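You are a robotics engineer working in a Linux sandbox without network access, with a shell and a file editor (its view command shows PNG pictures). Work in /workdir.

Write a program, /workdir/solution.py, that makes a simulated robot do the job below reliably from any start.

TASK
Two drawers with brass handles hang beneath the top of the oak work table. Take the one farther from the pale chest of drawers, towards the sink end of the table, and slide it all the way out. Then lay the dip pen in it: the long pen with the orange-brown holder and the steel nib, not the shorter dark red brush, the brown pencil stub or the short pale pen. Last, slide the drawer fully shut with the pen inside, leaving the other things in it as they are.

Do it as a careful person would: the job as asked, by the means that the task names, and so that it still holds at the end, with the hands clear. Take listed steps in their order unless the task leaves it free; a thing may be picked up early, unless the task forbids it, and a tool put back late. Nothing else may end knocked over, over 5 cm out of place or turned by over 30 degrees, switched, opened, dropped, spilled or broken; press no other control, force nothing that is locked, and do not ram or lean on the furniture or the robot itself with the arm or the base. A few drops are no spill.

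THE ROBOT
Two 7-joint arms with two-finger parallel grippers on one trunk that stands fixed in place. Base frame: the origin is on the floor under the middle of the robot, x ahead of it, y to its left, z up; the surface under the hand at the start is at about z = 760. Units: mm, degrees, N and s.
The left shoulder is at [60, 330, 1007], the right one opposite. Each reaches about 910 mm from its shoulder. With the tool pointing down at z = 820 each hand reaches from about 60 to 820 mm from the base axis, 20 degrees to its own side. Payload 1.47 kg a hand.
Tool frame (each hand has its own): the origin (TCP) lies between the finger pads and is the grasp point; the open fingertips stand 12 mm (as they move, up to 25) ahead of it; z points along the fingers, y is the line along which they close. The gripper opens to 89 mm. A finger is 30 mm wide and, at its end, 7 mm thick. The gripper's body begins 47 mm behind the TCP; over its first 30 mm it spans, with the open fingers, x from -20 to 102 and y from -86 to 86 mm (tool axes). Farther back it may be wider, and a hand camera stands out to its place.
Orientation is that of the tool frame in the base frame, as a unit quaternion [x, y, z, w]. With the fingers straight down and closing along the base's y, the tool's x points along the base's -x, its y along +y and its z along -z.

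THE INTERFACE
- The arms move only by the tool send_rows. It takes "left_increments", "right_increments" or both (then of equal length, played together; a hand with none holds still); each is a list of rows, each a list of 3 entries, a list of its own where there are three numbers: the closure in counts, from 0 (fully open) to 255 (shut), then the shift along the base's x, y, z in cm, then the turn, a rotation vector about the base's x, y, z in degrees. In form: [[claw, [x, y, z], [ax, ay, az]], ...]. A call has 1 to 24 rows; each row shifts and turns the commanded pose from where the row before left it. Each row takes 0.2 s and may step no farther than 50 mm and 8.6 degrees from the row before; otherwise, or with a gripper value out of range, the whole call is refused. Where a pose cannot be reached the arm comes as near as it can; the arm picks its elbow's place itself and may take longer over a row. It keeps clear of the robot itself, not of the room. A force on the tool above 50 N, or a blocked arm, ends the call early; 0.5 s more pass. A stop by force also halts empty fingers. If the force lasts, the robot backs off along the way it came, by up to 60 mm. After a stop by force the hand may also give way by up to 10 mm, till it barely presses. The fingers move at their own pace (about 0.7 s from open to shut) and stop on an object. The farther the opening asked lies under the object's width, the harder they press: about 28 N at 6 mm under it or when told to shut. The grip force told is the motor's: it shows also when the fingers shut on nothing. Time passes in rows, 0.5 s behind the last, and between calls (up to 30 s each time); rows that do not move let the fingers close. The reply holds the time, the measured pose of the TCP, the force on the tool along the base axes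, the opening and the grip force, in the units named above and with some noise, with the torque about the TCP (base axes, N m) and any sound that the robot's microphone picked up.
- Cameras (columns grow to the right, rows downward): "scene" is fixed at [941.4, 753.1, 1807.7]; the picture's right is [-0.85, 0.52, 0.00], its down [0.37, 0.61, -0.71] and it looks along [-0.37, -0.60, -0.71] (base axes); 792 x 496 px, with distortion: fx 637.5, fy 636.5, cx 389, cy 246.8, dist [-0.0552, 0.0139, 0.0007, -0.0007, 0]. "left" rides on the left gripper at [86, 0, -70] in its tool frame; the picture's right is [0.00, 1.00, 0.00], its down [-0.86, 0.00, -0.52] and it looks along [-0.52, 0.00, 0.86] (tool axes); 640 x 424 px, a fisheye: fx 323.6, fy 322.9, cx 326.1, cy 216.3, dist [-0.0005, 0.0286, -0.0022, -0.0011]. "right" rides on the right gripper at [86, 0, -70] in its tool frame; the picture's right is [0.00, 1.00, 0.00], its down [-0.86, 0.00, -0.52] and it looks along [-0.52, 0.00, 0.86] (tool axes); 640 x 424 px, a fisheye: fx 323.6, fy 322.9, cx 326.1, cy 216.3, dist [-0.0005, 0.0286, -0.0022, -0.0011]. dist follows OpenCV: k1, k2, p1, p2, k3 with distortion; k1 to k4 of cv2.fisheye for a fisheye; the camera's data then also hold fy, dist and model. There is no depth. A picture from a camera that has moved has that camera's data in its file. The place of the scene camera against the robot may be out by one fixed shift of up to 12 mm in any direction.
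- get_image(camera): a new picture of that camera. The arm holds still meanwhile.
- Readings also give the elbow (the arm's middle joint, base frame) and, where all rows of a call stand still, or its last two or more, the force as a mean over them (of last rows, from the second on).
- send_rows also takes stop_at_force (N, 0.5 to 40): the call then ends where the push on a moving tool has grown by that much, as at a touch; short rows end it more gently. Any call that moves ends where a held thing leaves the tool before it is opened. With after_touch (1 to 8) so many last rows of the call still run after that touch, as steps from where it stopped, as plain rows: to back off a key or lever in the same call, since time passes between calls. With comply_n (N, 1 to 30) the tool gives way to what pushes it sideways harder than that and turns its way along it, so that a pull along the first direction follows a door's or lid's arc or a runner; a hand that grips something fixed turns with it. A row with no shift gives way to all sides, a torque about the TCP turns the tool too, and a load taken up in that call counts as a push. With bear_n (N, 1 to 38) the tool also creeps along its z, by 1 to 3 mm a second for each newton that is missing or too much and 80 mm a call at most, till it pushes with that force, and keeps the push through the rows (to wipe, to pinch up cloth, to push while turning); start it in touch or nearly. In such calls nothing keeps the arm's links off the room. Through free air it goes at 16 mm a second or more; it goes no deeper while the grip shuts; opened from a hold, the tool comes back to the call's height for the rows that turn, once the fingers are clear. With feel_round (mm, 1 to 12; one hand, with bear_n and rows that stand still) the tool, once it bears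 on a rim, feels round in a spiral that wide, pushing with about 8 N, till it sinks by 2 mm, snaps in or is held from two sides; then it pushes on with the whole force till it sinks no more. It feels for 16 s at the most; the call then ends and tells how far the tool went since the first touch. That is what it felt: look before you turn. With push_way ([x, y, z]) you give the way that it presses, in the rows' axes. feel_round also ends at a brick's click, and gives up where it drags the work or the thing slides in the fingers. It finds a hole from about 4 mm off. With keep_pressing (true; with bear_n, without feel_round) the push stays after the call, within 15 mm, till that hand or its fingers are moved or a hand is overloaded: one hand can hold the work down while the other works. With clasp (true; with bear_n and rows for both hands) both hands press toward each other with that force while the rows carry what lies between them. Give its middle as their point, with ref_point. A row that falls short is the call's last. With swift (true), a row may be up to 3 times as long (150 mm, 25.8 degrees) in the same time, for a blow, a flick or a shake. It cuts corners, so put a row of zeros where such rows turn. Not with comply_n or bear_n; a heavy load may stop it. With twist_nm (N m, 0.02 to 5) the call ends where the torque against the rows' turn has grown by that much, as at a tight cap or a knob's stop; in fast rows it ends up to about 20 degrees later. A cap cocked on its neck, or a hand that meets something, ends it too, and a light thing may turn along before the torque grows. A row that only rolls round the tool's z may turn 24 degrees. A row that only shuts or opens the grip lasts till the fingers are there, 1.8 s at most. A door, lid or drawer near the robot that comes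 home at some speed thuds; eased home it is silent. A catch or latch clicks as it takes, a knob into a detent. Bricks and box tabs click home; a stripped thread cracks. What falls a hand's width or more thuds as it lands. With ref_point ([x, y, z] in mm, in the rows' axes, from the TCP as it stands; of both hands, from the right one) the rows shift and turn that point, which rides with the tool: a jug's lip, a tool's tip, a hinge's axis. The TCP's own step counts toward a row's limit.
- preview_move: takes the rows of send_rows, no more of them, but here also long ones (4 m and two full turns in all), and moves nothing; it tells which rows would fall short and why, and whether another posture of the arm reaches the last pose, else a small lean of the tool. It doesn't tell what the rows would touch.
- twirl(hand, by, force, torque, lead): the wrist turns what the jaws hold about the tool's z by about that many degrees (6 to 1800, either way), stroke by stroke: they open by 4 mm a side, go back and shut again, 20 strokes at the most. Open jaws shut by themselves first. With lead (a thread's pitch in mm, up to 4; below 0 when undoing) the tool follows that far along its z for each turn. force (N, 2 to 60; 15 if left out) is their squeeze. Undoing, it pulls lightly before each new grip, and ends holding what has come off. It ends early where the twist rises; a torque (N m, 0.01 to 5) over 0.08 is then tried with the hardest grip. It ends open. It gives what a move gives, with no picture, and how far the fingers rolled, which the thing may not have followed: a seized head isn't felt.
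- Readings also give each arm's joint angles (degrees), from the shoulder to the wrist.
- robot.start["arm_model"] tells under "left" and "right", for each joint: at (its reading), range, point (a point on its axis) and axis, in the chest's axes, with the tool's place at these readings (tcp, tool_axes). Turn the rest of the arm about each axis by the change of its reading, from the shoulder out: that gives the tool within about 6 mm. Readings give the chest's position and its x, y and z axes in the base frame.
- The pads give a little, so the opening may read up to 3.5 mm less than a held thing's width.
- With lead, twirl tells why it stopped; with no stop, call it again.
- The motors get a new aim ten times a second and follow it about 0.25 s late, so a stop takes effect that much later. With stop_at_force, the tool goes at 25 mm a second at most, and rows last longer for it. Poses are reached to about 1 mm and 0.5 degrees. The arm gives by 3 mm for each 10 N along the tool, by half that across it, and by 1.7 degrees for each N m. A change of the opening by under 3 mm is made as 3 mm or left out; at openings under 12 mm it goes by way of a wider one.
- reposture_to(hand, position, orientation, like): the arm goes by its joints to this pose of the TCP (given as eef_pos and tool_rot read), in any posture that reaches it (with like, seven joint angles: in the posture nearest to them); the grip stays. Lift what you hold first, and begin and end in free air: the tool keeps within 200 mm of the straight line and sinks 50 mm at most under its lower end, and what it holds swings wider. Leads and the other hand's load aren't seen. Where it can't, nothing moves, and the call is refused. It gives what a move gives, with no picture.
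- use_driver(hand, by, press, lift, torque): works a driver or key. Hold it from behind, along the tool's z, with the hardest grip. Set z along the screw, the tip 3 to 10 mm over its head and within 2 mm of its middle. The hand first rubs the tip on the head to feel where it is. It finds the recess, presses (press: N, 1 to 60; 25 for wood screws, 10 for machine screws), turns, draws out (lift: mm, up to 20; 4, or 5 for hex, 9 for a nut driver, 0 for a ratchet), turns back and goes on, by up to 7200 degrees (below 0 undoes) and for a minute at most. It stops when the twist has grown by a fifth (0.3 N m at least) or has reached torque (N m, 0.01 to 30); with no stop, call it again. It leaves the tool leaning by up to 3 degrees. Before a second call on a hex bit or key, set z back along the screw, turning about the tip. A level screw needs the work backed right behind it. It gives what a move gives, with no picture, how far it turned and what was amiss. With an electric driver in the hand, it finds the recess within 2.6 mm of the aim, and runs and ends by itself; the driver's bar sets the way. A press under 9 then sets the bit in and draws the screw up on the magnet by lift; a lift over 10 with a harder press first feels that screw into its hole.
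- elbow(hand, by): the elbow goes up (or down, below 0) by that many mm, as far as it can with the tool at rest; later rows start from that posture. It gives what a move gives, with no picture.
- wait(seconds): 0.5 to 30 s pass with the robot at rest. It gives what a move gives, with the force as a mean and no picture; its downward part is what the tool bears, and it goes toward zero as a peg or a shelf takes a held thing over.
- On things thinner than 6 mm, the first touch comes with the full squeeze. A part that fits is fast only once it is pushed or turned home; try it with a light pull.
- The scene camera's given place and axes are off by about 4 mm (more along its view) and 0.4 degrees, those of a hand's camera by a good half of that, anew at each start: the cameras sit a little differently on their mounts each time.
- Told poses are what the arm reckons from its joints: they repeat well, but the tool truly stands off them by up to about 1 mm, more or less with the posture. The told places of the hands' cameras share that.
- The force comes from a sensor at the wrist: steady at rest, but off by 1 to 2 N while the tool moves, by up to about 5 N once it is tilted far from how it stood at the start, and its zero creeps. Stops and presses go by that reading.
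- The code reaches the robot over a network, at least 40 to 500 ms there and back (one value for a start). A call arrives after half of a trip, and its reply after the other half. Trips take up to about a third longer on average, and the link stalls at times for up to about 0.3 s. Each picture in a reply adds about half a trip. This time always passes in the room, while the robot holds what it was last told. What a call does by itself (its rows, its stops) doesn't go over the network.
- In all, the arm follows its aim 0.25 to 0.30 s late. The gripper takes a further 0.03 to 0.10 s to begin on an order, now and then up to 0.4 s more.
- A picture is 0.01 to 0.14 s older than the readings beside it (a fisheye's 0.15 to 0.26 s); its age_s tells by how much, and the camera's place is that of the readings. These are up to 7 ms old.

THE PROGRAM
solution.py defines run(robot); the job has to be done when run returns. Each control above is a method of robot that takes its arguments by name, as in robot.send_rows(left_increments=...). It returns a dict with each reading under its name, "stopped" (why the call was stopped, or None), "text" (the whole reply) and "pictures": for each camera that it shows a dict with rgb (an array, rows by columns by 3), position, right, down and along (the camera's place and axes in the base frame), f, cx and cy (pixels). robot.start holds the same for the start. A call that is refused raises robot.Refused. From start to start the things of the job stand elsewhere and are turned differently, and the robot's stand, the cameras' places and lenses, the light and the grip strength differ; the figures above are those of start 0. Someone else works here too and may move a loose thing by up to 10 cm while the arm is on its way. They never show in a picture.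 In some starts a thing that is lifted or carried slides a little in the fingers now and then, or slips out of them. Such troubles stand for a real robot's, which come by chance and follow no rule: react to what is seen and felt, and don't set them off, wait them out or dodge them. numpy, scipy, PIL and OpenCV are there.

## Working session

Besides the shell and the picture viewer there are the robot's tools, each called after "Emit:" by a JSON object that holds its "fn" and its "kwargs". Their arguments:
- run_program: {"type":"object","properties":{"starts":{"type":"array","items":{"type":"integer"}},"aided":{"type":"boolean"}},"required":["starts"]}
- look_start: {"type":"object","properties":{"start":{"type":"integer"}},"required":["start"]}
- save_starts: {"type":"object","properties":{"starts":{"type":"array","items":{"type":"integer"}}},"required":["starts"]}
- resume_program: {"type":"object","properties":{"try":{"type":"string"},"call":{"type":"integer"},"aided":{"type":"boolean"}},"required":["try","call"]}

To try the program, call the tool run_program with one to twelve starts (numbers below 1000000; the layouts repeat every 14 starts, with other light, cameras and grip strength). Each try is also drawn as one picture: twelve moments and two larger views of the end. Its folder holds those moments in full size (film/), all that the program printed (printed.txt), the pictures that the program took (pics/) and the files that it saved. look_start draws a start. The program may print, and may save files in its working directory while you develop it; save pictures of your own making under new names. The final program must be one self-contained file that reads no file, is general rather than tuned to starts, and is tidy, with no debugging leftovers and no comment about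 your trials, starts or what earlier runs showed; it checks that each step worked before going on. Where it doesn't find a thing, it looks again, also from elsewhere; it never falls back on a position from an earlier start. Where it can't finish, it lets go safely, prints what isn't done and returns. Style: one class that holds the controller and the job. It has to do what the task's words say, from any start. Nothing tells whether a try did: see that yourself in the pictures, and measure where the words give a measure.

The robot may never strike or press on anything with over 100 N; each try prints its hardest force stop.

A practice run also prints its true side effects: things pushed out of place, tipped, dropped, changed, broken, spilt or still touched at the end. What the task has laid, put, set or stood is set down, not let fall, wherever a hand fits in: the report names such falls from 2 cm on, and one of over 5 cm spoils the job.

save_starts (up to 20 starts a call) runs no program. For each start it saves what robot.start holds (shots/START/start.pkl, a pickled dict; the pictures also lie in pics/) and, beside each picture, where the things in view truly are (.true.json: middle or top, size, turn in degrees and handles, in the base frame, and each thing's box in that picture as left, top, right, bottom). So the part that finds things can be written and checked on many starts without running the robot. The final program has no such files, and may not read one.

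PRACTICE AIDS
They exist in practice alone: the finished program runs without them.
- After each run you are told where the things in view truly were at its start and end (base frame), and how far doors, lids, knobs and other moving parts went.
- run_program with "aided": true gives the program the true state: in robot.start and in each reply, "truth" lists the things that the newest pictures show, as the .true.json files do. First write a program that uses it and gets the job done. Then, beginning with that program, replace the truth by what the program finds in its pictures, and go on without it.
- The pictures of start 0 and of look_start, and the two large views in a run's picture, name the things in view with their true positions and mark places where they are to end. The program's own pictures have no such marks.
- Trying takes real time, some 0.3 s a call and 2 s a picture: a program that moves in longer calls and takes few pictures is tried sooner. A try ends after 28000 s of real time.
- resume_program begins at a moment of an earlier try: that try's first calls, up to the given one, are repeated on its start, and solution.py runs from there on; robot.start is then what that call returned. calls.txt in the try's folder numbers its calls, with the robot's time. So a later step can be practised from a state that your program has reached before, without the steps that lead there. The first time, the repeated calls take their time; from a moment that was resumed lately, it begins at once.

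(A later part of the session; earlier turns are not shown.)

```bash
cd /workdir; cat src/00_head.py src/10_control.py src/20_vision.py
```

```text
"""Open the work table's drawer at the sink end, lay the dip pen in it and shut it again.

Lengths are in mm. Places are kept in the base frame; the table frame has its first axis along
the table's front edge towards the sink end, its second out of the table and its third up.
"""
import itertools
import operator

import cv2
import numpy as np
from scipy import ndimage
from scipy.spatial.transform import Rotation

HANDS = ("left", "right")
OTHER = {"left": "right", "right": "left"}
RESTING = np.radians([-30, -20, 0, 118, 0, 82, 0])
ALONG, OUT, UP = np.eye(3)
CHEAPEST = operator.itemgetter(0)

# The furniture. Whatever a grasp depends on is measured again, by eye or by touch.
TABLE_TOP = 760.0
BAR_HEIGHT, BAR_LENGTH, BAR_INSET, BAR_STANDOFF, STAND_BACK = 681.0, 110.0, 10.0, 31.0, 75.0
DRAWER_TRAVEL, DRAWER_FLOOR, DRAWER_RIM = 320.0, 646.0, 722.0
DRAWER_INNER, DRAWER_OUTER, DRAWER_FRONT = 188.0, 218.0, 54.0

# What the arms keep clear of: the table with its things, which are taller at its back and its far end
# (top corners of boxes, table frame), and the robot's own trunk (boxes, base frame).
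KEEP_OUT = [3000, 0, TABLE_TOP + 60], [3000, -380, TABLE_TOP + 150], [-920, -200, TABLE_TOP + 340]
TRUNK = ([-150, -455, 670], [150, 455, 740]), ([-110, -110, 0], [110, 110, 700]), ([-160, -50, 700], [-60, 50, 1900])

# The pen, along its axis from its middle: steel up to PEN_JOINT, then the holder; where its colours are checked.
PEN_HALF, PEN_JOINT, PEN_RADIUS = 96.0, -27.0, 3.5
PEN_STRETCHES = (-76, -31), (-22, 5), (5, 35), (35, 65)

# The map of what lies on the table and in the drawer (table frame), and the camera's steps to see heights.
MAP_CORNER, MAP_SHAPE, MAP_STEP = np.array([-1300.0, -850.0]), (625, 950), 2.0
LOOK_STEPS = (-45, 0), (-12, -38), (12, 36), (50, -8)

# The hand: its openings, its fingertips, wrist and camera (tool frame), and the wrist's reach from the shoulder.
FULL_GAP, LOOK_GAP, BAR_GAP, PEN_GAP, RELEASE_GAP = 89.0, 46.0, 26.0, 22.0, 17.0
FINGERTIP, WRIST, CAMERA, REACH = 25.0, 245.0, np.array([86.0, 0.0, -70.0]), 715.0


class PenIntoDrawer:
    """The controller and the job. A step that cannot be done raises RuntimeError."""

    def __init__(self, robot):
        self.robot = robot
        self.now = robot.start
        self.claw = dict.fromkeys(HANDS, 0)
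        self.arms = {hand: self.arm_model(hand) for hand in HANDS}
        self.random = np.random.default_rng(0)
        self.origin = np.zeros(3)
        self.axes = np.eye(3)
        self.pulled = 0.0
        self.clutter = np.zeros(MAP_SHAPE, np.float32)
        self.bare = np.zeros(MAP_SHAPE, bool)
        self.surveys = []
        self.bar = np.array([0, -BAR_INSET, BAR_HEIGHT])

    # ------------------------------------------------------------------ frames and readings

    def to_table(self, points):
        return (np.asarray(points) - self.origin) @ self.axes

    def to_base(self, points):
        return np.asarray(points, float) @ self.axes.T + self.origin

    @staticmethod
    def turn(axis, degrees):
        return Rotation.from_rotvec(np.radians(degrees) * np.asarray(axis)).as_matrix()

    @staticmethod
    def tool_frame(fingers, camera_side):
        """Tool axes with z along `fingers` and x as near to `camera_side` as can be."""
        z = fingers / np.linalg.norm(fingers)
        y = np.cross(z, camera_side)
        y /= np.linalg.norm(y)
        return np.column_stack([np.cross(y, z), y, z])

    def position(self, hand):
        return np.array(self.now[hand + "_eef_pos"])

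    def rotation(self, hand):
        return Rotation.from_quat(self.now[hand + "_tool_rot"]).as_matrix()

    def joints(self, hand):
        return np.radians(self.now[hand + "_joint angles"])

    def gap(self, hand):
        return self.now[hand + "_finger_gap"]

    def force(self, hand):
        return np.array(self.now[hand + "_wrist_force"])

    # ------------------------------------------------------------------ straight moves

    def send(self, hand, rows, **options):
        """Play rows; tell whether all of them ran."""
        for first in range(0, len(rows), 24):
            self.now = self.robot.send_rows(**{hand + "_increments": rows[first:first + 24]}, **options)
            if self.now["stopped"]:
                return False
        return True

    def rows(self, hand, shift, turn=np.eye(3), step=30.0, angle=7.0):
        spin = Rotation.from_matrix(turn).as_rotvec(degrees=True)
        count = int(np.ceil(max(np.linalg.norm(shift) / step, np.linalg.norm(spin) / angle, 1)))
        return [[self.claw[hand], (np.asarray(shift) / 10 / count).tolist(), (spin / count).tolist()]] * count

    def shift(self, hand, shift, step=30.0, **options):
        return self.send(hand, self.rows(hand, shift, step=step), **options)

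    def move(self, hand, position, rotation, step=30.0, **options):
        """Go straight to a pose; tell whether the tool got there."""
        rows = self.rows(hand, position - self.position(hand), rotation @ self.rotation(hand).T, step)
        ran = self.send(hand, rows, **options)
        askew = Rotation.from_matrix(rotation @ self.rotation(hand).T).magnitude()
        return ran and np.linalg.norm(position - self.position(hand)) < 5 and askew < np.radians(2.5)

    def rest(self, hand, count=3, **options):
        return self.send(hand, self.rows(hand, np.zeros(3)) * count, **options)

    def grip(self, hand, gap, **options):
        self.claw[hand] = int(round(255 * (1 - gap / FULL_GAP)))
        self.rest(hand, 6 if options else 1, **options)

    # ------------------------------------------------------------------ kinematics

    def arm_model(self, hand):
        model = self.now["arm_model"][hand]
        chest, place = np.array(self.now["chest axes"]).T, np.array(self.now["chest position"])
        axis = np.array(model["axis"]) @ chest.T
        return {"at": np.radians(model["at"]), "range": np.radians(model["range"]).T,
                "point": np.array(model["point"]) @ chest.T + place,
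                "axis": axis / np.linalg.norm(axis, axis=1, keepdims=True),
                "tcp": chest @ model["tcp"] + place, "tool": chest @ np.array(model["tool_axes"]).T}

    def chain(self, hand, q):
        """Tool position and axes, and each joint's point and axis, for many postures at once."""
        arm = self.arms[hand]
        turned, moved = np.tile(np.eye(3), (len(q), 1, 1)), np.zeros((len(q), 3))
        points, axes = [], []
        for angle, point, axis in zip((q - arm["at"]).T, arm["point"], arm["axis"]):
            points.append(turned @ point + moved)
            axes.append(turned @ axis)
            turned = turned @ Rotation.from_rotvec(np.outer(angle, axis)).as_matrix()
            moved = points[-1] - turned @ point
        return turned @ arm["tcp"] + moved, turned @ arm["tool"], np.stack(points, 1), np.stack(axes, 1)

    def solve(self, hand, q, position, rotation, rounds):
        """Least joint motion towards the poses, as the robot makes it; also the error left."""
        low, high = self.arms[hand]["range"]
        for _ in range(rounds):
            tcp, tool, points, axes = self.chain(hand, q)
            twist = Rotation.from_matrix(rotation @ tool.transpose(0, 2, 1)).as_rotvec()
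            error = np.hstack([position - tcp, 200 * twist])
            jacobian = np.concatenate([np.cross(axes, tcp[:, None] - points), 200 * axes], 2)
            gram = jacobian.transpose(0, 2, 1) @ jacobian + 50 * np.eye(6)
            step = (jacobian @ np.linalg.solve(gram, error[..., None]))[..., 0]
            q = np.clip(q + step / np.maximum(1, np.abs(step).max(1, keepdims=True) / 0.4), low, high)
        return q, np.linalg.norm(error, axis=1)

    def spheres(self, hand, q):
        """Centres and radii that cover the arm: the first 4 the upper arm, the last 8 the hand."""
        tcp, tool, points, _ = self.chain(hand, q)
        shoulder, upper, elbow, wrist = (points[:, i] for i in (1, 2, 3, 4))
        links = [shoulder - 170 * UP, shoulder, (shoulder + upper) / 2, upper]
        links += [elbow + (wrist - elbow) * part for part in (0, 0.25, 0.5, 0.75, 1)]
        on_tool = np.array([[0, 0, -245], [0, 0, -170], [0, 0, -105], [92, 0, -85], [-35, 0, -105],
                            [0, 45, -50], [0, -45, -50], [0, 32, 0], [0, -32, 0]])
        radii = np.array([65, 75, 65, 65, 75, 70, 65, 60, 65, 52, 50, 55, 32, 35, 42, 42, 28, 28])
        return np.concatenate([np.stack(links, 1), tcp[:, None] + on_tool @ tool.transpose(0, 2, 1)], 1), radii

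    @staticmethod
    def box_distance(points, low, high):
        outside = np.maximum(np.subtract(low, points), np.subtract(points, high))
        return np.linalg.norm(np.maximum(outside, 0), axis=-1) + np.minimum(outside.max(-1), 0)

    def clearance(self, hand, q, other_q, at_work=False):
        """Room between the arm and all else. A hand at work may come near the table and the drawer;
        one that points at the table takes the drawer along."""
        centres, radii = self.spheres(hand, q)
        local = self.to_table(centres)
        room = np.min([self.box_distance(local, [-3000, -3000, 0], corner) for corner in KEEP_OUT], 0)
        if self.pulled:
            drawer = self.box_distance(local, [-DRAWER_OUTER, -100, 600], [DRAWER_OUTER, self.pulled, DRAWER_RIM])
            at_handle = at_work & (local[:, -9, 1] - local[:, -1, 1] > 180)
            room = np.where(at_handle[:, None], room, np.minimum(room, drawer))
        if at_work:
            room[:, -8:] = np.inf
        for low, high in TRUNK:
            room[:, 2:] = np.minimum(room[:, 2:], self.box_distance(centres[:, 2:], low, high))
        others = self.spheres(OTHER[hand], other_q[None])[0]
        between = np.linalg.norm(centres[:, :, None] - others[:, None], axis=3) - radii
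        room = np.minimum(room, between.min(2))
        own = np.linalg.norm(centres[:, 8:, None] - centres[:, None, :3], axis=3) - radii[:3]
        room[:, 8:] = np.minimum(room[:, 8:], own.min(2))
        return (room - radii)[:, 2:].min(1)

    def strain(self, hand, q, at_work):
        """A cost for postures near a joint's end, full stretch or an obstacle; infinite when too near."""
        low, high = self.arms[hand]["range"]
        spare = np.degrees(np.minimum(q - low, high - q).min(1))
        bend, room = np.degrees(q[:, 3]), self.clearance(hand, q, RESTING, at_work)
        cost = np.maximum(30 - spare, 0) / 8 + np.maximum(55 - bend, 0) / 8 + np.maximum(60 - room, 0) / 20
        return np.where((spare < 6) | (bend < 33) | (room < 10), np.inf, cost)

    def trace(self, hand, q, paths):
        """Cost of following each path of poses in straight moves from its posture in q."""
        positions = np.array([[pose[0] for pose in path] for path in paths])
        rotations = np.array([[pose[1] for pose in path] for path in paths])
        worst, travel = np.zeros(len(q)), np.zeros(len(q))
        for leg in range(positions.shape[1] - 1):
            shift = positions[:, leg + 1] - positions[:, leg]
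            spin = Rotation.from_matrix(rotations[:, leg + 1] @ rotations[:, leg].transpose(0, 2, 1)).as_rotvec()
            count = int(max(np.linalg.norm(shift, axis=1).max() / 60, np.linalg.norm(spin, axis=1).max() / 0.3)) + 1
            for part in np.arange(1, count + 1) / count:
                rotation = Rotation.from_rotvec(spin * part).as_matrix() @ rotations[:, leg]
                reached, error = self.solve(hand, q, positions[:, leg] + shift * part, rotation, 5)
                jump = np.abs(reached - q).max(1)
                cost = np.where((error > 2) | (jump > 0.8), np.inf, self.strain(hand, reached, True))
                worst, travel, q = np.maximum(worst, cost), travel + jump, reached
        return worst + 0.2 * travel

    def postures(self, hand, paths, seeds=8):
        """For each path of poses the best posture to begin it in, and its cost."""
        q = self.random.uniform(np.radians([-80, 10, -60, 50, -150, 0, -170]),
                                np.radians([80, 70, 60, 130, 150, 100, 170]), (len(paths) * seeds, 7))
        q[::seeds] = self.joints(hand)
        q[1::seeds, :6] = np.radians([0, 25, 0, 100, 0, 60])
        tries = [path for path in paths for _ in range(seeds)]
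        q, error = self.solve(hand, q, np.array([p[0][0] for p in tries]), np.array([p[0][1] for p in tries]), 30)
        cost = np.where(error > 1, np.inf, self.strain(hand, q, False))
        cost += 0.3 * np.abs(q - self.joints(hand)).max(1) + np.maximum(1200 - self.chain(hand, q)[2][:, 3, 2], 0) / 200
        alive = np.flatnonzero(np.isfinite(cost))
        if len(alive):
            cost[alive] += self.trace(hand, q[alive], [tries[i] for i in alive])
        best = cost.reshape(-1, seeds).argmin(1) + seeds * np.arange(len(paths))
        return q[best], cost[best]

    # ------------------------------------------------------------------ moves through free air

    def route(self, hand, goal):
        """Postures that lead to the goal clear of everything, the shortest route first."""
        start = self.joints(hand)
        low, high = self.arms[hand]["range"]
        spread = self.random.uniform(0.1, 0.9, (400, 1)) * self.random.normal(size=(400, 7))
        vias = np.clip((start + goal) / 2 + spread, low + 0.1, high - 0.1)
        vias[0] = (start + goal) / 2
        part = np.linspace(0, 1, 14)[:, None, None]
        swept = np.concatenate([start + (vias - start) * part, vias + (goal - vias) * part])
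        room = self.clearance(hand, swept.reshape(-1, 7), self.joints(OTHER[hand])).reshape(swept.shape[:2])
        ends = min(room[0, 0], room[-1, 0])
        length = np.linalg.norm(vias - start, axis=1) + np.linalg.norm(goal - vias, axis=1)
        cost = length + np.maximum(min(50, ends) - room.min(0), 0) / 10
        return [vias[i] for i in np.argsort(cost) if room[:, i].min() > min(20, ends - 3)][:5]

    def repose(self, hand, goal):
        """Go by the joints, in pieces short enough that the tool keeps near its planned way."""
        start = self.joints(hand)
        count = int(np.abs(goal - start).max() / 1.2) + 1
        for q in np.linspace(start, goal, count + 1)[1:]:
            tcp, tool = self.chain(hand, q[None])[:2]
            self.now = self.robot.reposture_to(hand=hand, position=tcp[0].tolist(), like=np.degrees(q).tolist(),
                                               orientation=Rotation.from_matrix(tool[0]).as_quat().tolist())
            if self.now["stopped"] or np.abs(self.joints(hand) - q).max() > 0.3:
                return False
        return True

    def go(self, hand, goal):
        """Take up a posture; tell whether the arm got there."""
        for attempt in range(4):
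            vias = self.route(hand, goal)
            try:
                if len(vias) > attempt and self.repose(hand, vias[attempt]) and self.repose(hand, goal):
                    return True
            except self.robot.Refused:
                continue
        return False

    def go_to_best(self, choices):
        """Go to the start of the cheapest of the (hand, path, penalty) choices and return that choice."""
        ranked = []
        for hand in HANDS:
            mine = [choice for choice in choices if choice[0] == hand]
            if mine:
                postures, costs = self.postures(hand, [choice[1] for choice in mine])
                ranked += [(cost + choice[2], q, choice) for cost, q, choice in zip(costs, postures, mine)]
        for cost, q, choice in sorted(ranked, key=CHEAPEST)[:4]:
            if np.isfinite(cost):
                self.park(OTHER[choice[0]])
                if self.go(choice[0], q):
                    return choice
        return None

    def park(self, hand):
        """Put a hand out of the other's way, beside its own shoulder."""
        if np.abs(self.joints(hand) - RESTING).max() > 0.35 and not self.go(hand, RESTING):
            raise RuntimeError(f"the {hand} arm finds no way to its resting place")

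    # ------------------------------------------------------------------ pictures

    @staticmethod
    def project(picture, points):
        """Pixels of points in a hand's fisheye picture; far outside it for points out of view."""
        rays = (points - picture["position"]) @ np.column_stack([picture[k] for k in ("right", "down", "along")])
        off_axis = np.hypot(rays[..., 0], rays[..., 1]) + 1e-9
        angle = np.arctan2(off_axis, rays[..., 2])
        scale = np.minimum(angle, 1.5) * np.polyval([*picture["dist"][::-1], 1], np.minimum(angle, 1.5) ** 2) / off_axis
        return rays[..., :2] * scale[..., None] * [picture["f"], picture["fy"]] + [picture["cx"], picture["cy"]]

    def masked(self, hand, picture):
        """The picture with a mask of the pixels that show the room and not the hand itself."""
        height, width = picture["rgb"].shape[:2]
        mask = np.zeros((height, width), np.uint8)
        cv2.circle(mask, (int(picture["cx"]), int(picture["cy"])), int(1.08 * picture["f"]), 1, -1)
        half = self.gap(hand) / 2
        parts = [((-20, 20), (-55, 55), (-70, -45))]
        for side in (-1, 1):
            parts.append(((-17, 17), (side * (half - 2), side * (half + 12)), (-35, FINGERTIP + 2 - half ** 2 / 170)))
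            parts.append(((-17, 17), (side * (half - 8), side * (half + 30)), (-60, -10 - half ** 2 / 170)))
        for part in parts:
            corners = self.position(hand) + np.array(list(itertools.product(*part))) @ self.rotation(hand).T
            cv2.fillConvexPoly(mask, cv2.convexHull(self.project(picture, corners).astype(np.int32)), 0)
        return dict(picture, mask=cv2.erode(mask, np.ones((13, 13), np.uint8)))

    def look(self, hand):
        self.rest(hand, 1)
        return self.masked(hand, self.robot.get_image(camera=hand)["pictures"][hand])

    def rectify(self, picture, corner, across, down, shape):
        """The picture as it lies on a plane, sampled in steps of `across` and `down`; and where it is valid."""
        rows, columns = np.indices(shape)
        pixels = self.project(picture, corner + columns[..., None] * across + rows[..., None] * down).astype(np.float32)
        colour = cv2.remap(np.float32(picture["rgb"]), pixels, None, cv2.INTER_LINEAR, None, cv2.BORDER_REPLICATE)
        return colour, cv2.remap(picture["mask"], pixels, None, cv2.INTER_NEAREST) > 0

    def from_above(self, picture, corner, shape, step):
        """A level view whose columns and rows follow the table's first two axes from `corner` (table frame)."""
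        return self.rectify(picture, self.to_base(corner), self.axes[:, 0] * step, self.axes[:, 1] * step, shape)

    @staticmethod
    def grain(colour, fine, coarse):
        grey = np.log(colour.mean(2) + 8)
        return cv2.GaussianBlur(grey, (0, 0), fine) - cv2.GaussianBlur(grey, (0, 0), coarse)

    @staticmethod
    def likeness(first, second, window):
        """Normalised correlation of two grain pictures in a sliding window."""
        both, one, two = (cv2.blur(a * b, window) for a, b in ((first, second), (first, first), (second, second)))
        return both / np.sqrt((np.abs(one) + 1e-5) * (np.abs(two) + 1e-5))

    def seen_as(self, reference, picture, view, corner, step, rise):
        """The level `view` of `picture` as `reference` would see it if all lay `rise` above that level."""
        mine, other = ((self.to_table(p["position"]) - corner) / step for p in (reference, picture))
        near, far = 1 - rise / step / mine[2], 1 / (1 - rise / step / other[2])
        offset = other[:2] + (mine[:2] * (1 - near) - other[:2]) * far
        warp = np.column_stack([np.eye(2) * near * far, offset])
        return cv2.warpAffine(view, warp, view.shape[::-1], flags=cv2.INTER_LINEAR | cv2.WARP_INVERSE_MAP)

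    # ------------------------------------------------------------------ finding the table

    def plank_direction(self, pictures):
        """The level direction that most lines follow: that of the table's planks and front edge."""
        places, slopes = [], []
        for picture in pictures:
            corner = np.array([*picture["position"][:2] - 500, TABLE_TOP])
            colour, valid = self.rectify(picture, corner, np.array([2.0, 0, 0]), np.array([0, 2.0, 0]), (500, 500))
            grey = cv2.GaussianBlur(np.log(colour.mean(2) + 8), (0, 0), 1.0)
            rows, columns = np.nonzero(ndimage.binary_erosion(valid, iterations=4))
            slope = np.column_stack([cv2.Sobel(grey, -1, *order)[rows, columns] for order in ((1, 0), (0, 1))])
            places.append(np.column_stack([columns, rows]) + self.random.random((len(rows), 2)))
            slopes.append(slope / (np.linalg.norm(slope, axis=1, keepdims=True) + 0.3))

        def straightness(degrees):
            normal = self.turn(UP, degrees)[:2, 1]
            return sum((np.bincount((place @ normal + 800).astype(int), slope @ normal) ** 2).sum()
                       for place, slope in zip(places, slopes))

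        rough = max(np.arange(0.25, 180, 1.0), key=straightness)
        return self.turn(UP, max(rough + np.arange(-1, 1, 0.07), key=straightness))[:, 0]

    def table_edge(self, pairs):
        """Which way the table lies along the second axis and where it ends, or None.

        Only what lies at the height of the table top looks the same from two places."""
        step, cells = 2.0, 800
        middle = self.to_table(np.mean([pair[0]["position"] for pair in pairs], 0))
        corner = np.array([middle[0] - step * cells / 2, middle[1] - step * cells / 2, TABLE_TOP])
        top = np.zeros((cells, cells), bool)
        for pair in pairs:
            first, valid = self.from_above(pair[0], corner, top.shape, step)
            second, also = self.from_above(pair[1], corner, top.shape, step)
            first, second = self.grain(first, 0.7, 2.5), self.grain(second, 0.7, 2.5)
            alike = [self.likeness(first, self.seen_as(*pair, second, corner, step, rise), (25, 7))
                     for rise in (0, -14, -28, -50)]
            top |= (alike[0] > 0.45) & (np.argmax(alike, 0) == 0) & valid & also
        wide = ndimage.binary_opening(top, np.ones((13, 25))).sum(1) * step > 120
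        across = corner[1] + step * np.flatnonzero(wide)
        if len(across) * step < 60:
            return None
        side = np.sign(np.median(across))
        return side, side * np.min((side * across)[side * across > 0])

    def find_table(self):
        """Set the table frame, with its origin on the front edge."""
        before = {hand: self.masked(hand, self.now["pictures"][hand]) for hand in HANDS}
        for _ in range(4):
            along = self.plank_direction(before.values())
            across = np.cross(UP, along)
            self.axes = np.column_stack([along, across, UP])
            pairs = []
            for hand in HANDS:
                self.shift(hand, -45 * np.sign(across @ self.position(hand)) * across + 10 * UP)
                pairs.append((before[hand], self.look(hand)))
            edge = self.table_edge(pairs)
            if edge:
                side, place = edge
                self.origin = across * place
                self.axes = np.column_stack([-side * along, -side * across, UP])
                return
            for hand in HANDS:
                wrist_axis = self.chain(hand, self.joints(hand)[None])[3][0, 6]
                twirl = -70 * np.sign(self.joints(hand)[6]) * (wrist_axis @ UP)
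                self.move(hand, self.position(hand) + 15 * UP, self.turn(UP, twirl) @ self.rotation(hand))
                before[hand] = self.look(hand)
        raise RuntimeError("the table's front edge is not to be seen")

    # ------------------------------------------------------------------ finding the handle

    def bars_in(self, picture, middle, reach, step):
        """Middles (table frame) of brass bars seen on the upright plane through `middle`, the clearest first.

        Brass is yellower than the oak above, below and beside it."""
        shape = int(110 / step), int(2 * reach / step)
        corner = middle - [reach, 0, 55]
        colour, valid = self.rectify(picture, self.to_base(corner), self.axes[:, 0] * step, UP * step, shape)

        def cells(length):
            return int(round(length / step))

        def yellowness(length, height):
            red, green, blue = cv2.split(cv2.blur(colour, (cells(length) | 1, cells(height) | 1)))
            return np.clip((green - blue) / np.maximum(red - blue, 0.25 * red + 5), 0, 1)

        def moved(values, along, up):
            return ndimage.shift(values, (-cells(up), -cells(along)), order=0, mode="nearest")

        hue = yellowness(BAR_LENGTH / 4, 7)
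        parts = [moved(hue, part * BAR_LENGTH, 0) for part in (-0.33, -0.11, 0.11, 0.33)]
        beside = (0, 18), (0, -18), (BAR_LENGTH * 0.75, 0), (-BAR_LENGTH * 0.75, 0)
        around = np.max([moved(hue, *place) for place in beside], 0)
        score = (np.min(parts, 0) + np.mean(parts, 0)) / 2 - around
        score[~ndimage.minimum_filter(valid, (1, cells(BAR_LENGTH * 0.9)), mode="constant")] = 0
        peaks = np.argwhere((score > 0.05) & (score == ndimage.maximum_filter(score, (cells(60), cells(200)))))
        bars = []
        for row, column in sorted(peaks, key=lambda peak: -score[tuple(peak)]):
            across = yellowness(BAR_LENGTH * 0.7, 1)[:, column]
            near = np.abs(np.arange(shape[0]) - row) * step < 9
            weight = np.maximum(across - (across[near].max() + around[row, column]) / 2, 0) * near
            level = score[row] > 0.7 * score[row, column]
            plateau = np.flatnonzero(level & (abs(np.arange(shape[1]) - column) * step < 40))
            if weight.any():
                bars.append(corner + step * np.array([plateau.mean(), 0, weight @ np.arange(shape[0]) / weight.sum()]))
        return bars

    def crossing(self, pictures, marks):
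        """Where the lines of sight through a mark (table frame) of each picture meet, and their miss."""
        eyes = self.to_table([picture["position"] for picture in pictures])
        rays = marks - eyes
        rays /= np.linalg.norm(rays, axis=1, keepdims=True)
        flat = np.eye(3) - rays[:, :, None] * rays[:, None]
        point = np.linalg.solve(flat.sum(0), np.einsum("kij,kj->i", flat, eyes))
        return point, np.linalg.norm(flat[0] @ (point - eyes[0]))

    def find_handle(self):
        """Move the table frame's origin to the handle nearest the sink end: the leftmost, seen from the front."""
        hand = max(HANDS, key=lambda h: self.to_table(self.arms[h]["point"][0]) @ [1, -0.1, 0])
        shoulder = self.to_table(self.arms[hand]["point"][0])
        bars = []
        for along in shoulder[0] + np.array([350, 500, 150, -50, -300, -500]):
            choices = []
            for out, lean, veer in itertools.product((210, 280), (22, 34), (-20, 0, 20)):
                tool = self.axes @ self.turn(UP, veer) @ self.turn(ALONG, -lean) @ self.tool_frame(-UP, OUT)
                places = [self.to_base([along + step, out, 870 - step / 2]) for step in (-50, 50)]
                choices.append((hand, [(place, tool) for place in places], abs(veer) / 15 + (34 - lean) / 20))
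            choice = self.go_to_best(choices)
            if not choice:
                continue
            pictures = [self.look(hand)]
            self.move(hand, *choice[1][1])
            pictures.append(self.look(hand))
            seen = [self.bars_in(picture, self.bar + [along, 0, 0], 750, 1.5) for picture in pictures]
            for marks in itertools.product(*seen):
                bar, miss = self.crossing(pictures, np.array(marks))
                if miss < 5 and abs(bar[1] - self.bar[1]) < 50 and abs(bar[2] - self.bar[2]) < 25:
                    bars.append(bar)
            places = [bar[0] for bar in bars]
            if bars and (np.ptp(places) > 2 * DRAWER_OUTER or max(places) < along + 100):
                bar = max(bars, key=lambda found: found[0])
                self.origin = self.to_base((bar - self.bar) * [1, 1, 0])
                return
        raise RuntimeError("no brass handle is to be seen under the table top")

    def measure_bar(self, hand, expected, tool):
        """The bar's middle (table frame) from two close looks, one above the other; None if it is not there."""
        pictures = []
        for rise in (20, -20):
            self.move(hand, self.to_base(expected) - STAND_BACK * tool[:, 2] + rise * UP, tool)
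            pictures.append(self.look(hand))
        depths = np.arange(-35, 35.1, 1.0)
        fits = []
        for depth in depths:
            corner = self.to_base(expected + [-110, depth - BAR_STANDOFF, -38])
            (first, valid), (second, also) = (self.rectify(p, corner, self.axes[:, 0], UP, (70, 220)) for p in pictures)
            alike = self.likeness(self.grain(first, 0.7, 2.5), self.grain(second, 0.7, 2.5), (15, 9))
            fits.append(np.sum(alike * (valid & also)) / max(np.sum(valid & also), 3000))
        if max(fits) < 0.25:
            return None
        weight = np.maximum(np.array(fits) - 0.8 * max(fits), 0)
        plane = expected + [0, weight @ depths / weight.sum(), 0]
        bars = [bar for picture in pictures for bar in self.bars_in(picture, plane, 130, 0.5)[:1]]
        return np.mean(bars, 0) if bars and (np.ptp(bars, axis=0) < [20, 1, 10]).all() else None
```

```bash
cd /workdir; cat src/30_drawer.py src/40_map.py
```

```text
    # ------------------------------------------------------------------ working the drawer

    @staticmethod
    def hand_points(gap):
        """Points on the hand (tool frame): first those on the fingertips, then the rest."""
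        def filled(*sides):
            return list(itertools.product(*(np.linspace(a, b, int(abs(b - a) / 7) + 2) for a, b in sides)))

        half = gap / 2
        tips, rest = [], []
        for side in (-1, 1):
            tips += filled((-15, 15), (side * half, side * (half + 7)), (FINGERTIP - 5, FINGERTIP))
            rest += filled((-15, 15), (side * half, side * (half + 11)), (-12, FINGERTIP - 14))
            rest += filled((-15, 15), (side * half, side * (half + 22)), (-30, -14))
            rest += filled((-15, 15), (side * 40, side * (60 + half * 0.6)), (-75, -45))
        rest += filled((-22, 22), (-50, 50), (-52, -47)) + filled((-38, 38), (-52, 52), (-105, -100))
        rest += filled((-60, -25), (-25, 25), (-85, -80)) + filled((75, 114), (-19, 19), (-90, -62))
        return np.array(tips), np.array(rest)

    def face_bar(self, start, end):
        """Bring the hand that can best take the bar from `start` to `end` (mm out) before it; its tool axes too."""
        body = np.vstack(self.hand_points(BAR_GAP))
        choices = []
        for pitch, veer, side in itertools.product((2, 9), (-20, -10, 0, 10, 20), (-1, 1)):
            tool = self.turn(UP, veer) @ self.turn(ALONG, pitch) @ self.tool_frame(-OUT, side * ALONG)
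            points = self.bar + (body - [0, 0, 4]) @ tool.T
            if self.box_distance(points, [-500, -500, DRAWER_RIM + 3], [500, 0, TABLE_TOP]).min() < 4:
                continue
            tool = self.axes @ tool
            first, last = (self.to_base(self.bar + [0, out, 0]) for out in (start, end))
            back = STAND_BACK * tool[:, 2]
            places = [first - back + self.way_in(start), first - back - 20 * UP, first, last, last - back - 20 * UP,
                      last - back + self.way_in(end)]
            choices += [(hand, [(place, tool) for place in places], abs(veer) / 10) for hand in HANDS]
        choice = self.go_to_best(choices)
        if not choice:
            raise RuntimeError("neither arm can follow the drawer's handle")
        return choice[0], choice[1][0][1]

    def way_in(self, out):
        """From before the bar to free air: away from the table, or up where the drawer stands far out."""
        return 110 * UP if out > 100 else 50 * self.axes[:, 1] + 20 * UP

    def sight_bar(self, hand, tool, out):
        """Measure the bar where it should stand `out` mm out, looking again from a little aside."""
        self.grip(hand, LOOK_GAP)
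        for aside in ([0, 0, 0], [25, 10, 0], [-25, 10, 0]):
            bar = self.measure_bar(hand, self.bar + [0, out, 0] + aside, tool)
            if bar is not None:
                return bar
        raise RuntimeError("the drawer's handle is not where it should be")

    def take_bar(self, hand, tool, bar):
        """Close the fingers on the bar from above and below; tell whether they hold it."""
        grasp = self.to_base(bar) - (4 + 15 * abs(tool[:, 2] @ self.axes[:, 0])) * tool[:, 2]
        self.grip(hand, BAR_GAP)
        self.move(hand, grasp - 50 * tool[:, 2], tool)
        if not self.move(hand, grasp, tool, step=4, stop_at_force=4):
            self.shift(hand, -4 * tool[:, 2])
        if np.linalg.norm(grasp - self.position(hand)) > 12:
            return False
        self.grip(hand, 0, comply_n=3)
        return 5 < self.gap(hand) < 16

    def leave_bar(self, hand):
        self.grip(hand, BAR_GAP)
        self.shift(hand, -40 * self.rotation(hand)[:, 2], step=15)

    def slide(self, hand, distance, effort):
        """Slide the held bar out (or in, below 0), the last stretch slowly; tell whether it met a stop."""
        way = np.sign(distance) * self.axes[:, 1]
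        most = abs(distance) - 15
        if most > 3 and not self.shift(hand, way * most, step=5, stop_at_force=effort + 8, comply_n=6):
            return True
        return not self.shift(hand, way * 34, step=1.45, stop_at_force=effort, comply_n=6)

    def work_drawer(self, goal):
        """Slide the drawer to its stop, which should lie `goal` mm out, and see that it stays there."""
        hand, tool = self.face_bar(self.pulled, goal)
        bar = self.sight_bar(hand, tool, self.pulled)
        error = bar - self.bar - [0, self.pulled, 0]
        if self.pulled and abs(error[1]) > 18:
            self.pulled, error[1] = self.pulled + error[1], 0
        self.origin, self.bar[2] = self.to_base(error * [1, 1, 0]), bar[2]
        bar = self.bar + [0, self.pulled, 0]
        for effort in (8, 12, 16, 20, 25):
            before, stopped = bar[1], False
            if self.take_bar(hand, tool, bar):
                held = self.position(hand)
                stopped = self.slide(hand, goal - self.pulled, effort)
                self.pulled += (self.position(hand) - held) @ self.axes[:, 1]
            self.leave_bar(hand)
            bar = self.sight_bar(hand, tool, self.pulled)
            self.pulled = bar[1] - self.bar[1]
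            short = (goal - self.pulled) * (1 if goal else -1)
            if stopped and (short < 2.5 or (short < 18 and abs(bar[1] - before) < 1)):
                self.shift(hand, self.way_in(goal) + 20 * UP)
                self.pulled = max(self.pulled, 0) if goal else 0.0
                return hand
        raise RuntimeError(f"the drawer stays {self.pulled:.0f} mm out")

    # ------------------------------------------------------------------ mapping what lies about

    @staticmethod
    def level_at(place):
        return DRAWER_FLOOR if place[1] > 0 else TABLE_TOP

    def drawer_middle(self):
        """The middle of the part of the drawer's floor that stands out."""
        return 0, (self.pulled - DRAWER_FRONT) / 2

    def before_robot(self, along, out):
        """A place on the table, counted along its edge from the robot's chest."""
        return self.to_table([130, 0, 0])[0] + along, out

    def survey(self, place):
        """Four looks down on a place (table frame) on the table or in the drawer; none if no arm gets there.

        A place that has been looked at before is looked at from another side."""
        centre = np.array([place[0], place[1], self.level_at(place)])
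        height = 290 if place[1] < 0 else 340
        earlier = [ahead for seen, ahead in self.surveys if np.linalg.norm(seen - centre) < 40]
        choices = []
        for veer in range(0, 360, 30):
            ahead, whim = self.turn(UP, veer)[:, 1], self.random.random()
            for lean in (-40, -26, -12, 2, 18, 34):
                tool = self.axes @ self.tool_frame(np.tan(np.radians(lean)) * ahead - UP, -ahead)
                eye = centre + height * (UP - np.tan(np.radians(lean + 16)) * ahead)
                eyes = [eye + on * ahead + by * np.cross(UP, ahead) for on, by in LOOK_STEPS]
                path = [(self.to_base(eye) - tool @ CAMERA, tool) for eye in eyes]
                cost = abs(lean + 16) / 10 + abs(ahead[0]) + whim + sum(3 * (ahead @ other > 0.8) for other in earlier)
                choices += [(hand, path, cost, ahead) for hand in HANDS]
        choice = self.go_to_best(choices)
        if not choice:
            return []
        hand, path, _, ahead = choice
        self.surveys.append((centre, ahead))
        if self.gap(hand) < FULL_GAP - 5:
            self.grip(hand, FULL_GAP)
        pictures = [self.look(hand)]
        for pose in path[1:]:
            self.move(hand, *pose)
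            pictures.append(self.look(hand))
        self.chart(pictures, centre)
        return pictures

    @staticmethod
    def specks(mask, size):
        """The patches of a mask that have fewer than `size` cells."""
        labels = ndimage.label(mask, np.ones((3, 3)))[0]
        return mask & (np.bincount(labels.ravel())[labels] < size)

    def relief(self, pictures, corner, shape):
        """Points (table frame) that stand above the level of `corner`, by sweeping a plane through the pictures."""
        views = [self.from_above(picture, corner, shape, 1.0) for picture in pictures]
        grains = [self.grain(colour, 0.8, 3.0) for colour, _ in views]
        clear = [cv2.erode(valid.astype(np.uint8), np.ones((13, 13)), borderValue=0) for _, valid in views]
        rises = np.concatenate([np.arange(-3, 45, 3.0), np.arange(45, 140, 2.5)])
        points = []
        for mine, reference in enumerate(pictures):
            fits, counts = np.zeros((2, len(rises), *shape), np.float32)
            for (level, rise), (other, picture) in itertools.product(enumerate(rises), enumerate(pictures)):
                if other != mine:
                    grain = self.seen_as(reference, picture, grains[other], corner, 1.0, rise)
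                    seen = self.seen_as(reference, picture, clear[other], corner, 1.0, rise)
                    fits[level] += seen * self.likeness(grains[mine], grain, (11, 11))
                    counts[level] += seen
            flat = (fits[:3] / np.maximum(counts[:3], 1)).max(0)
            fits = np.where(counts > 1, fits / (counts + 0.3), 0)
            rise, fit = rises[fits.argmax(0)].astype(np.float32), fits.max(0)
            steady = cv2.dilate(rise, np.ones((3, 3))) - cv2.erode(rise, np.ones((3, 3))) < 8
            sure = (fit > 0.66) & (fit > flat + 0.06) & steady & (clear[mine] > 0) & (counts[1] > 0)
            rows, columns = np.nonzero(sure & ~self.specks(sure, 40))
            ground = corner + np.column_stack([columns, rows, 0 * rows])
            eye = self.to_table(reference["position"])
            points.append(ground + (eye - ground) * (rise[rows, columns] / (eye[2] - corner[2]))[:, None])
        return points

    def surfaces(self):
        """Masks of the map's cells on the table top and on the open drawer's floor."""
        rows, columns = np.indices(MAP_SHAPE) * MAP_STEP
        along, out = columns + MAP_CORNER[0], rows + MAP_CORNER[1]
        return out < 0, (out >= 0) & (out < self.pulled - DRAWER_FRONT) & (np.abs(along) < DRAWER_INNER)

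    def surface_at(self, place):
        return self.surfaces()[int(place[1] > 0)]

    @staticmethod
    def cells(points):
        index = np.round((points[..., :2] - MAP_CORNER) / MAP_STEP).astype(int)
        return np.clip(index[..., 1], 0, MAP_SHAPE[0] - 1), np.clip(index[..., 0], 0, MAP_SHAPE[1] - 1)

    def chart(self, pictures, centre):
        """Enter into the map how high things stand round `centre`, and where there is bare oak."""
        surface = self.surface_at(centre)
        rows, columns = np.indices(MAP_SHAPE) * MAP_STEP
        near = np.maximum(abs(columns + MAP_CORNER[0] - centre[0]), abs(rows + MAP_CORNER[1] - centre[1])) < 300
        views = [self.from_above(picture, [*MAP_CORNER, centre[2]], MAP_SHAPE, MAP_STEP) for picture in pictures]
        odd, seen = np.zeros(MAP_SHAPE), np.zeros(MAP_SHAPE)
        for colour, valid in views:
            valid = valid & surface & near
            if not valid.any():
                continue
            red, green, blue = cv2.split(cv2.GaussianBlur(colour, (0, 0), 0.7) + 2)
            hue, depth = (green - blue) / np.maximum(red - blue, 0.1 * red), (red - blue) / red
            oak = (abs(hue - np.median(hue[valid])) < 0.16) & (depth > 0.5 * np.median(depth[valid]))
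            odd += valid & ~(oak & (red > 0.45 * cv2.medianBlur(red.clip(0, 255).astype(np.uint8), 25)))
            seen += valid
        self.bare[seen > 0] = ((2 * odd <= seen) | self.specks(2 * odd > seen, 8))[seen > 0]
        self.clutter[seen > 2] = 0
        points = np.vstack(self.relief(pictures, centre - [340, 340, 0], (680, 680)))
        points = points[(surface & near)[self.cells(points)]]
        heights = np.zeros(MAP_SHAPE, np.float32)
        np.maximum.at(heights, self.cells(points), points[:, 2] - centre[2])
        for level in (120, 90, 60, 30, 7):
            heights[self.specks(heights > level, 30)] = level
        self.clutter = np.maximum(self.clutter, heights * (heights > 7))

    def ground(self, pen):
        """Maps without the pen: the top of whatever is there, and the distance to all that is not bare oak."""
        table, floor = self.surfaces()
        own = np.ones(MAP_SHAPE, bool)
        own[self.cells(self.pen_points(pen))] = False
        from_pen = ndimage.distance_transform_edt(own) * MAP_STEP
        clutter = np.where((from_pen < 13) & (self.clutter < 16), 0, self.clutter)
        bare = (self.bare | (from_pen < 8)) & (table | floor) & (clutter == 0)
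        top = np.where(table, TABLE_TOP, np.where(floor, DRAWER_FLOOR, DRAWER_RIM)) + clutter * (table | floor)
        return top, ndimage.distance_transform_edt(bare) * MAP_STEP
```

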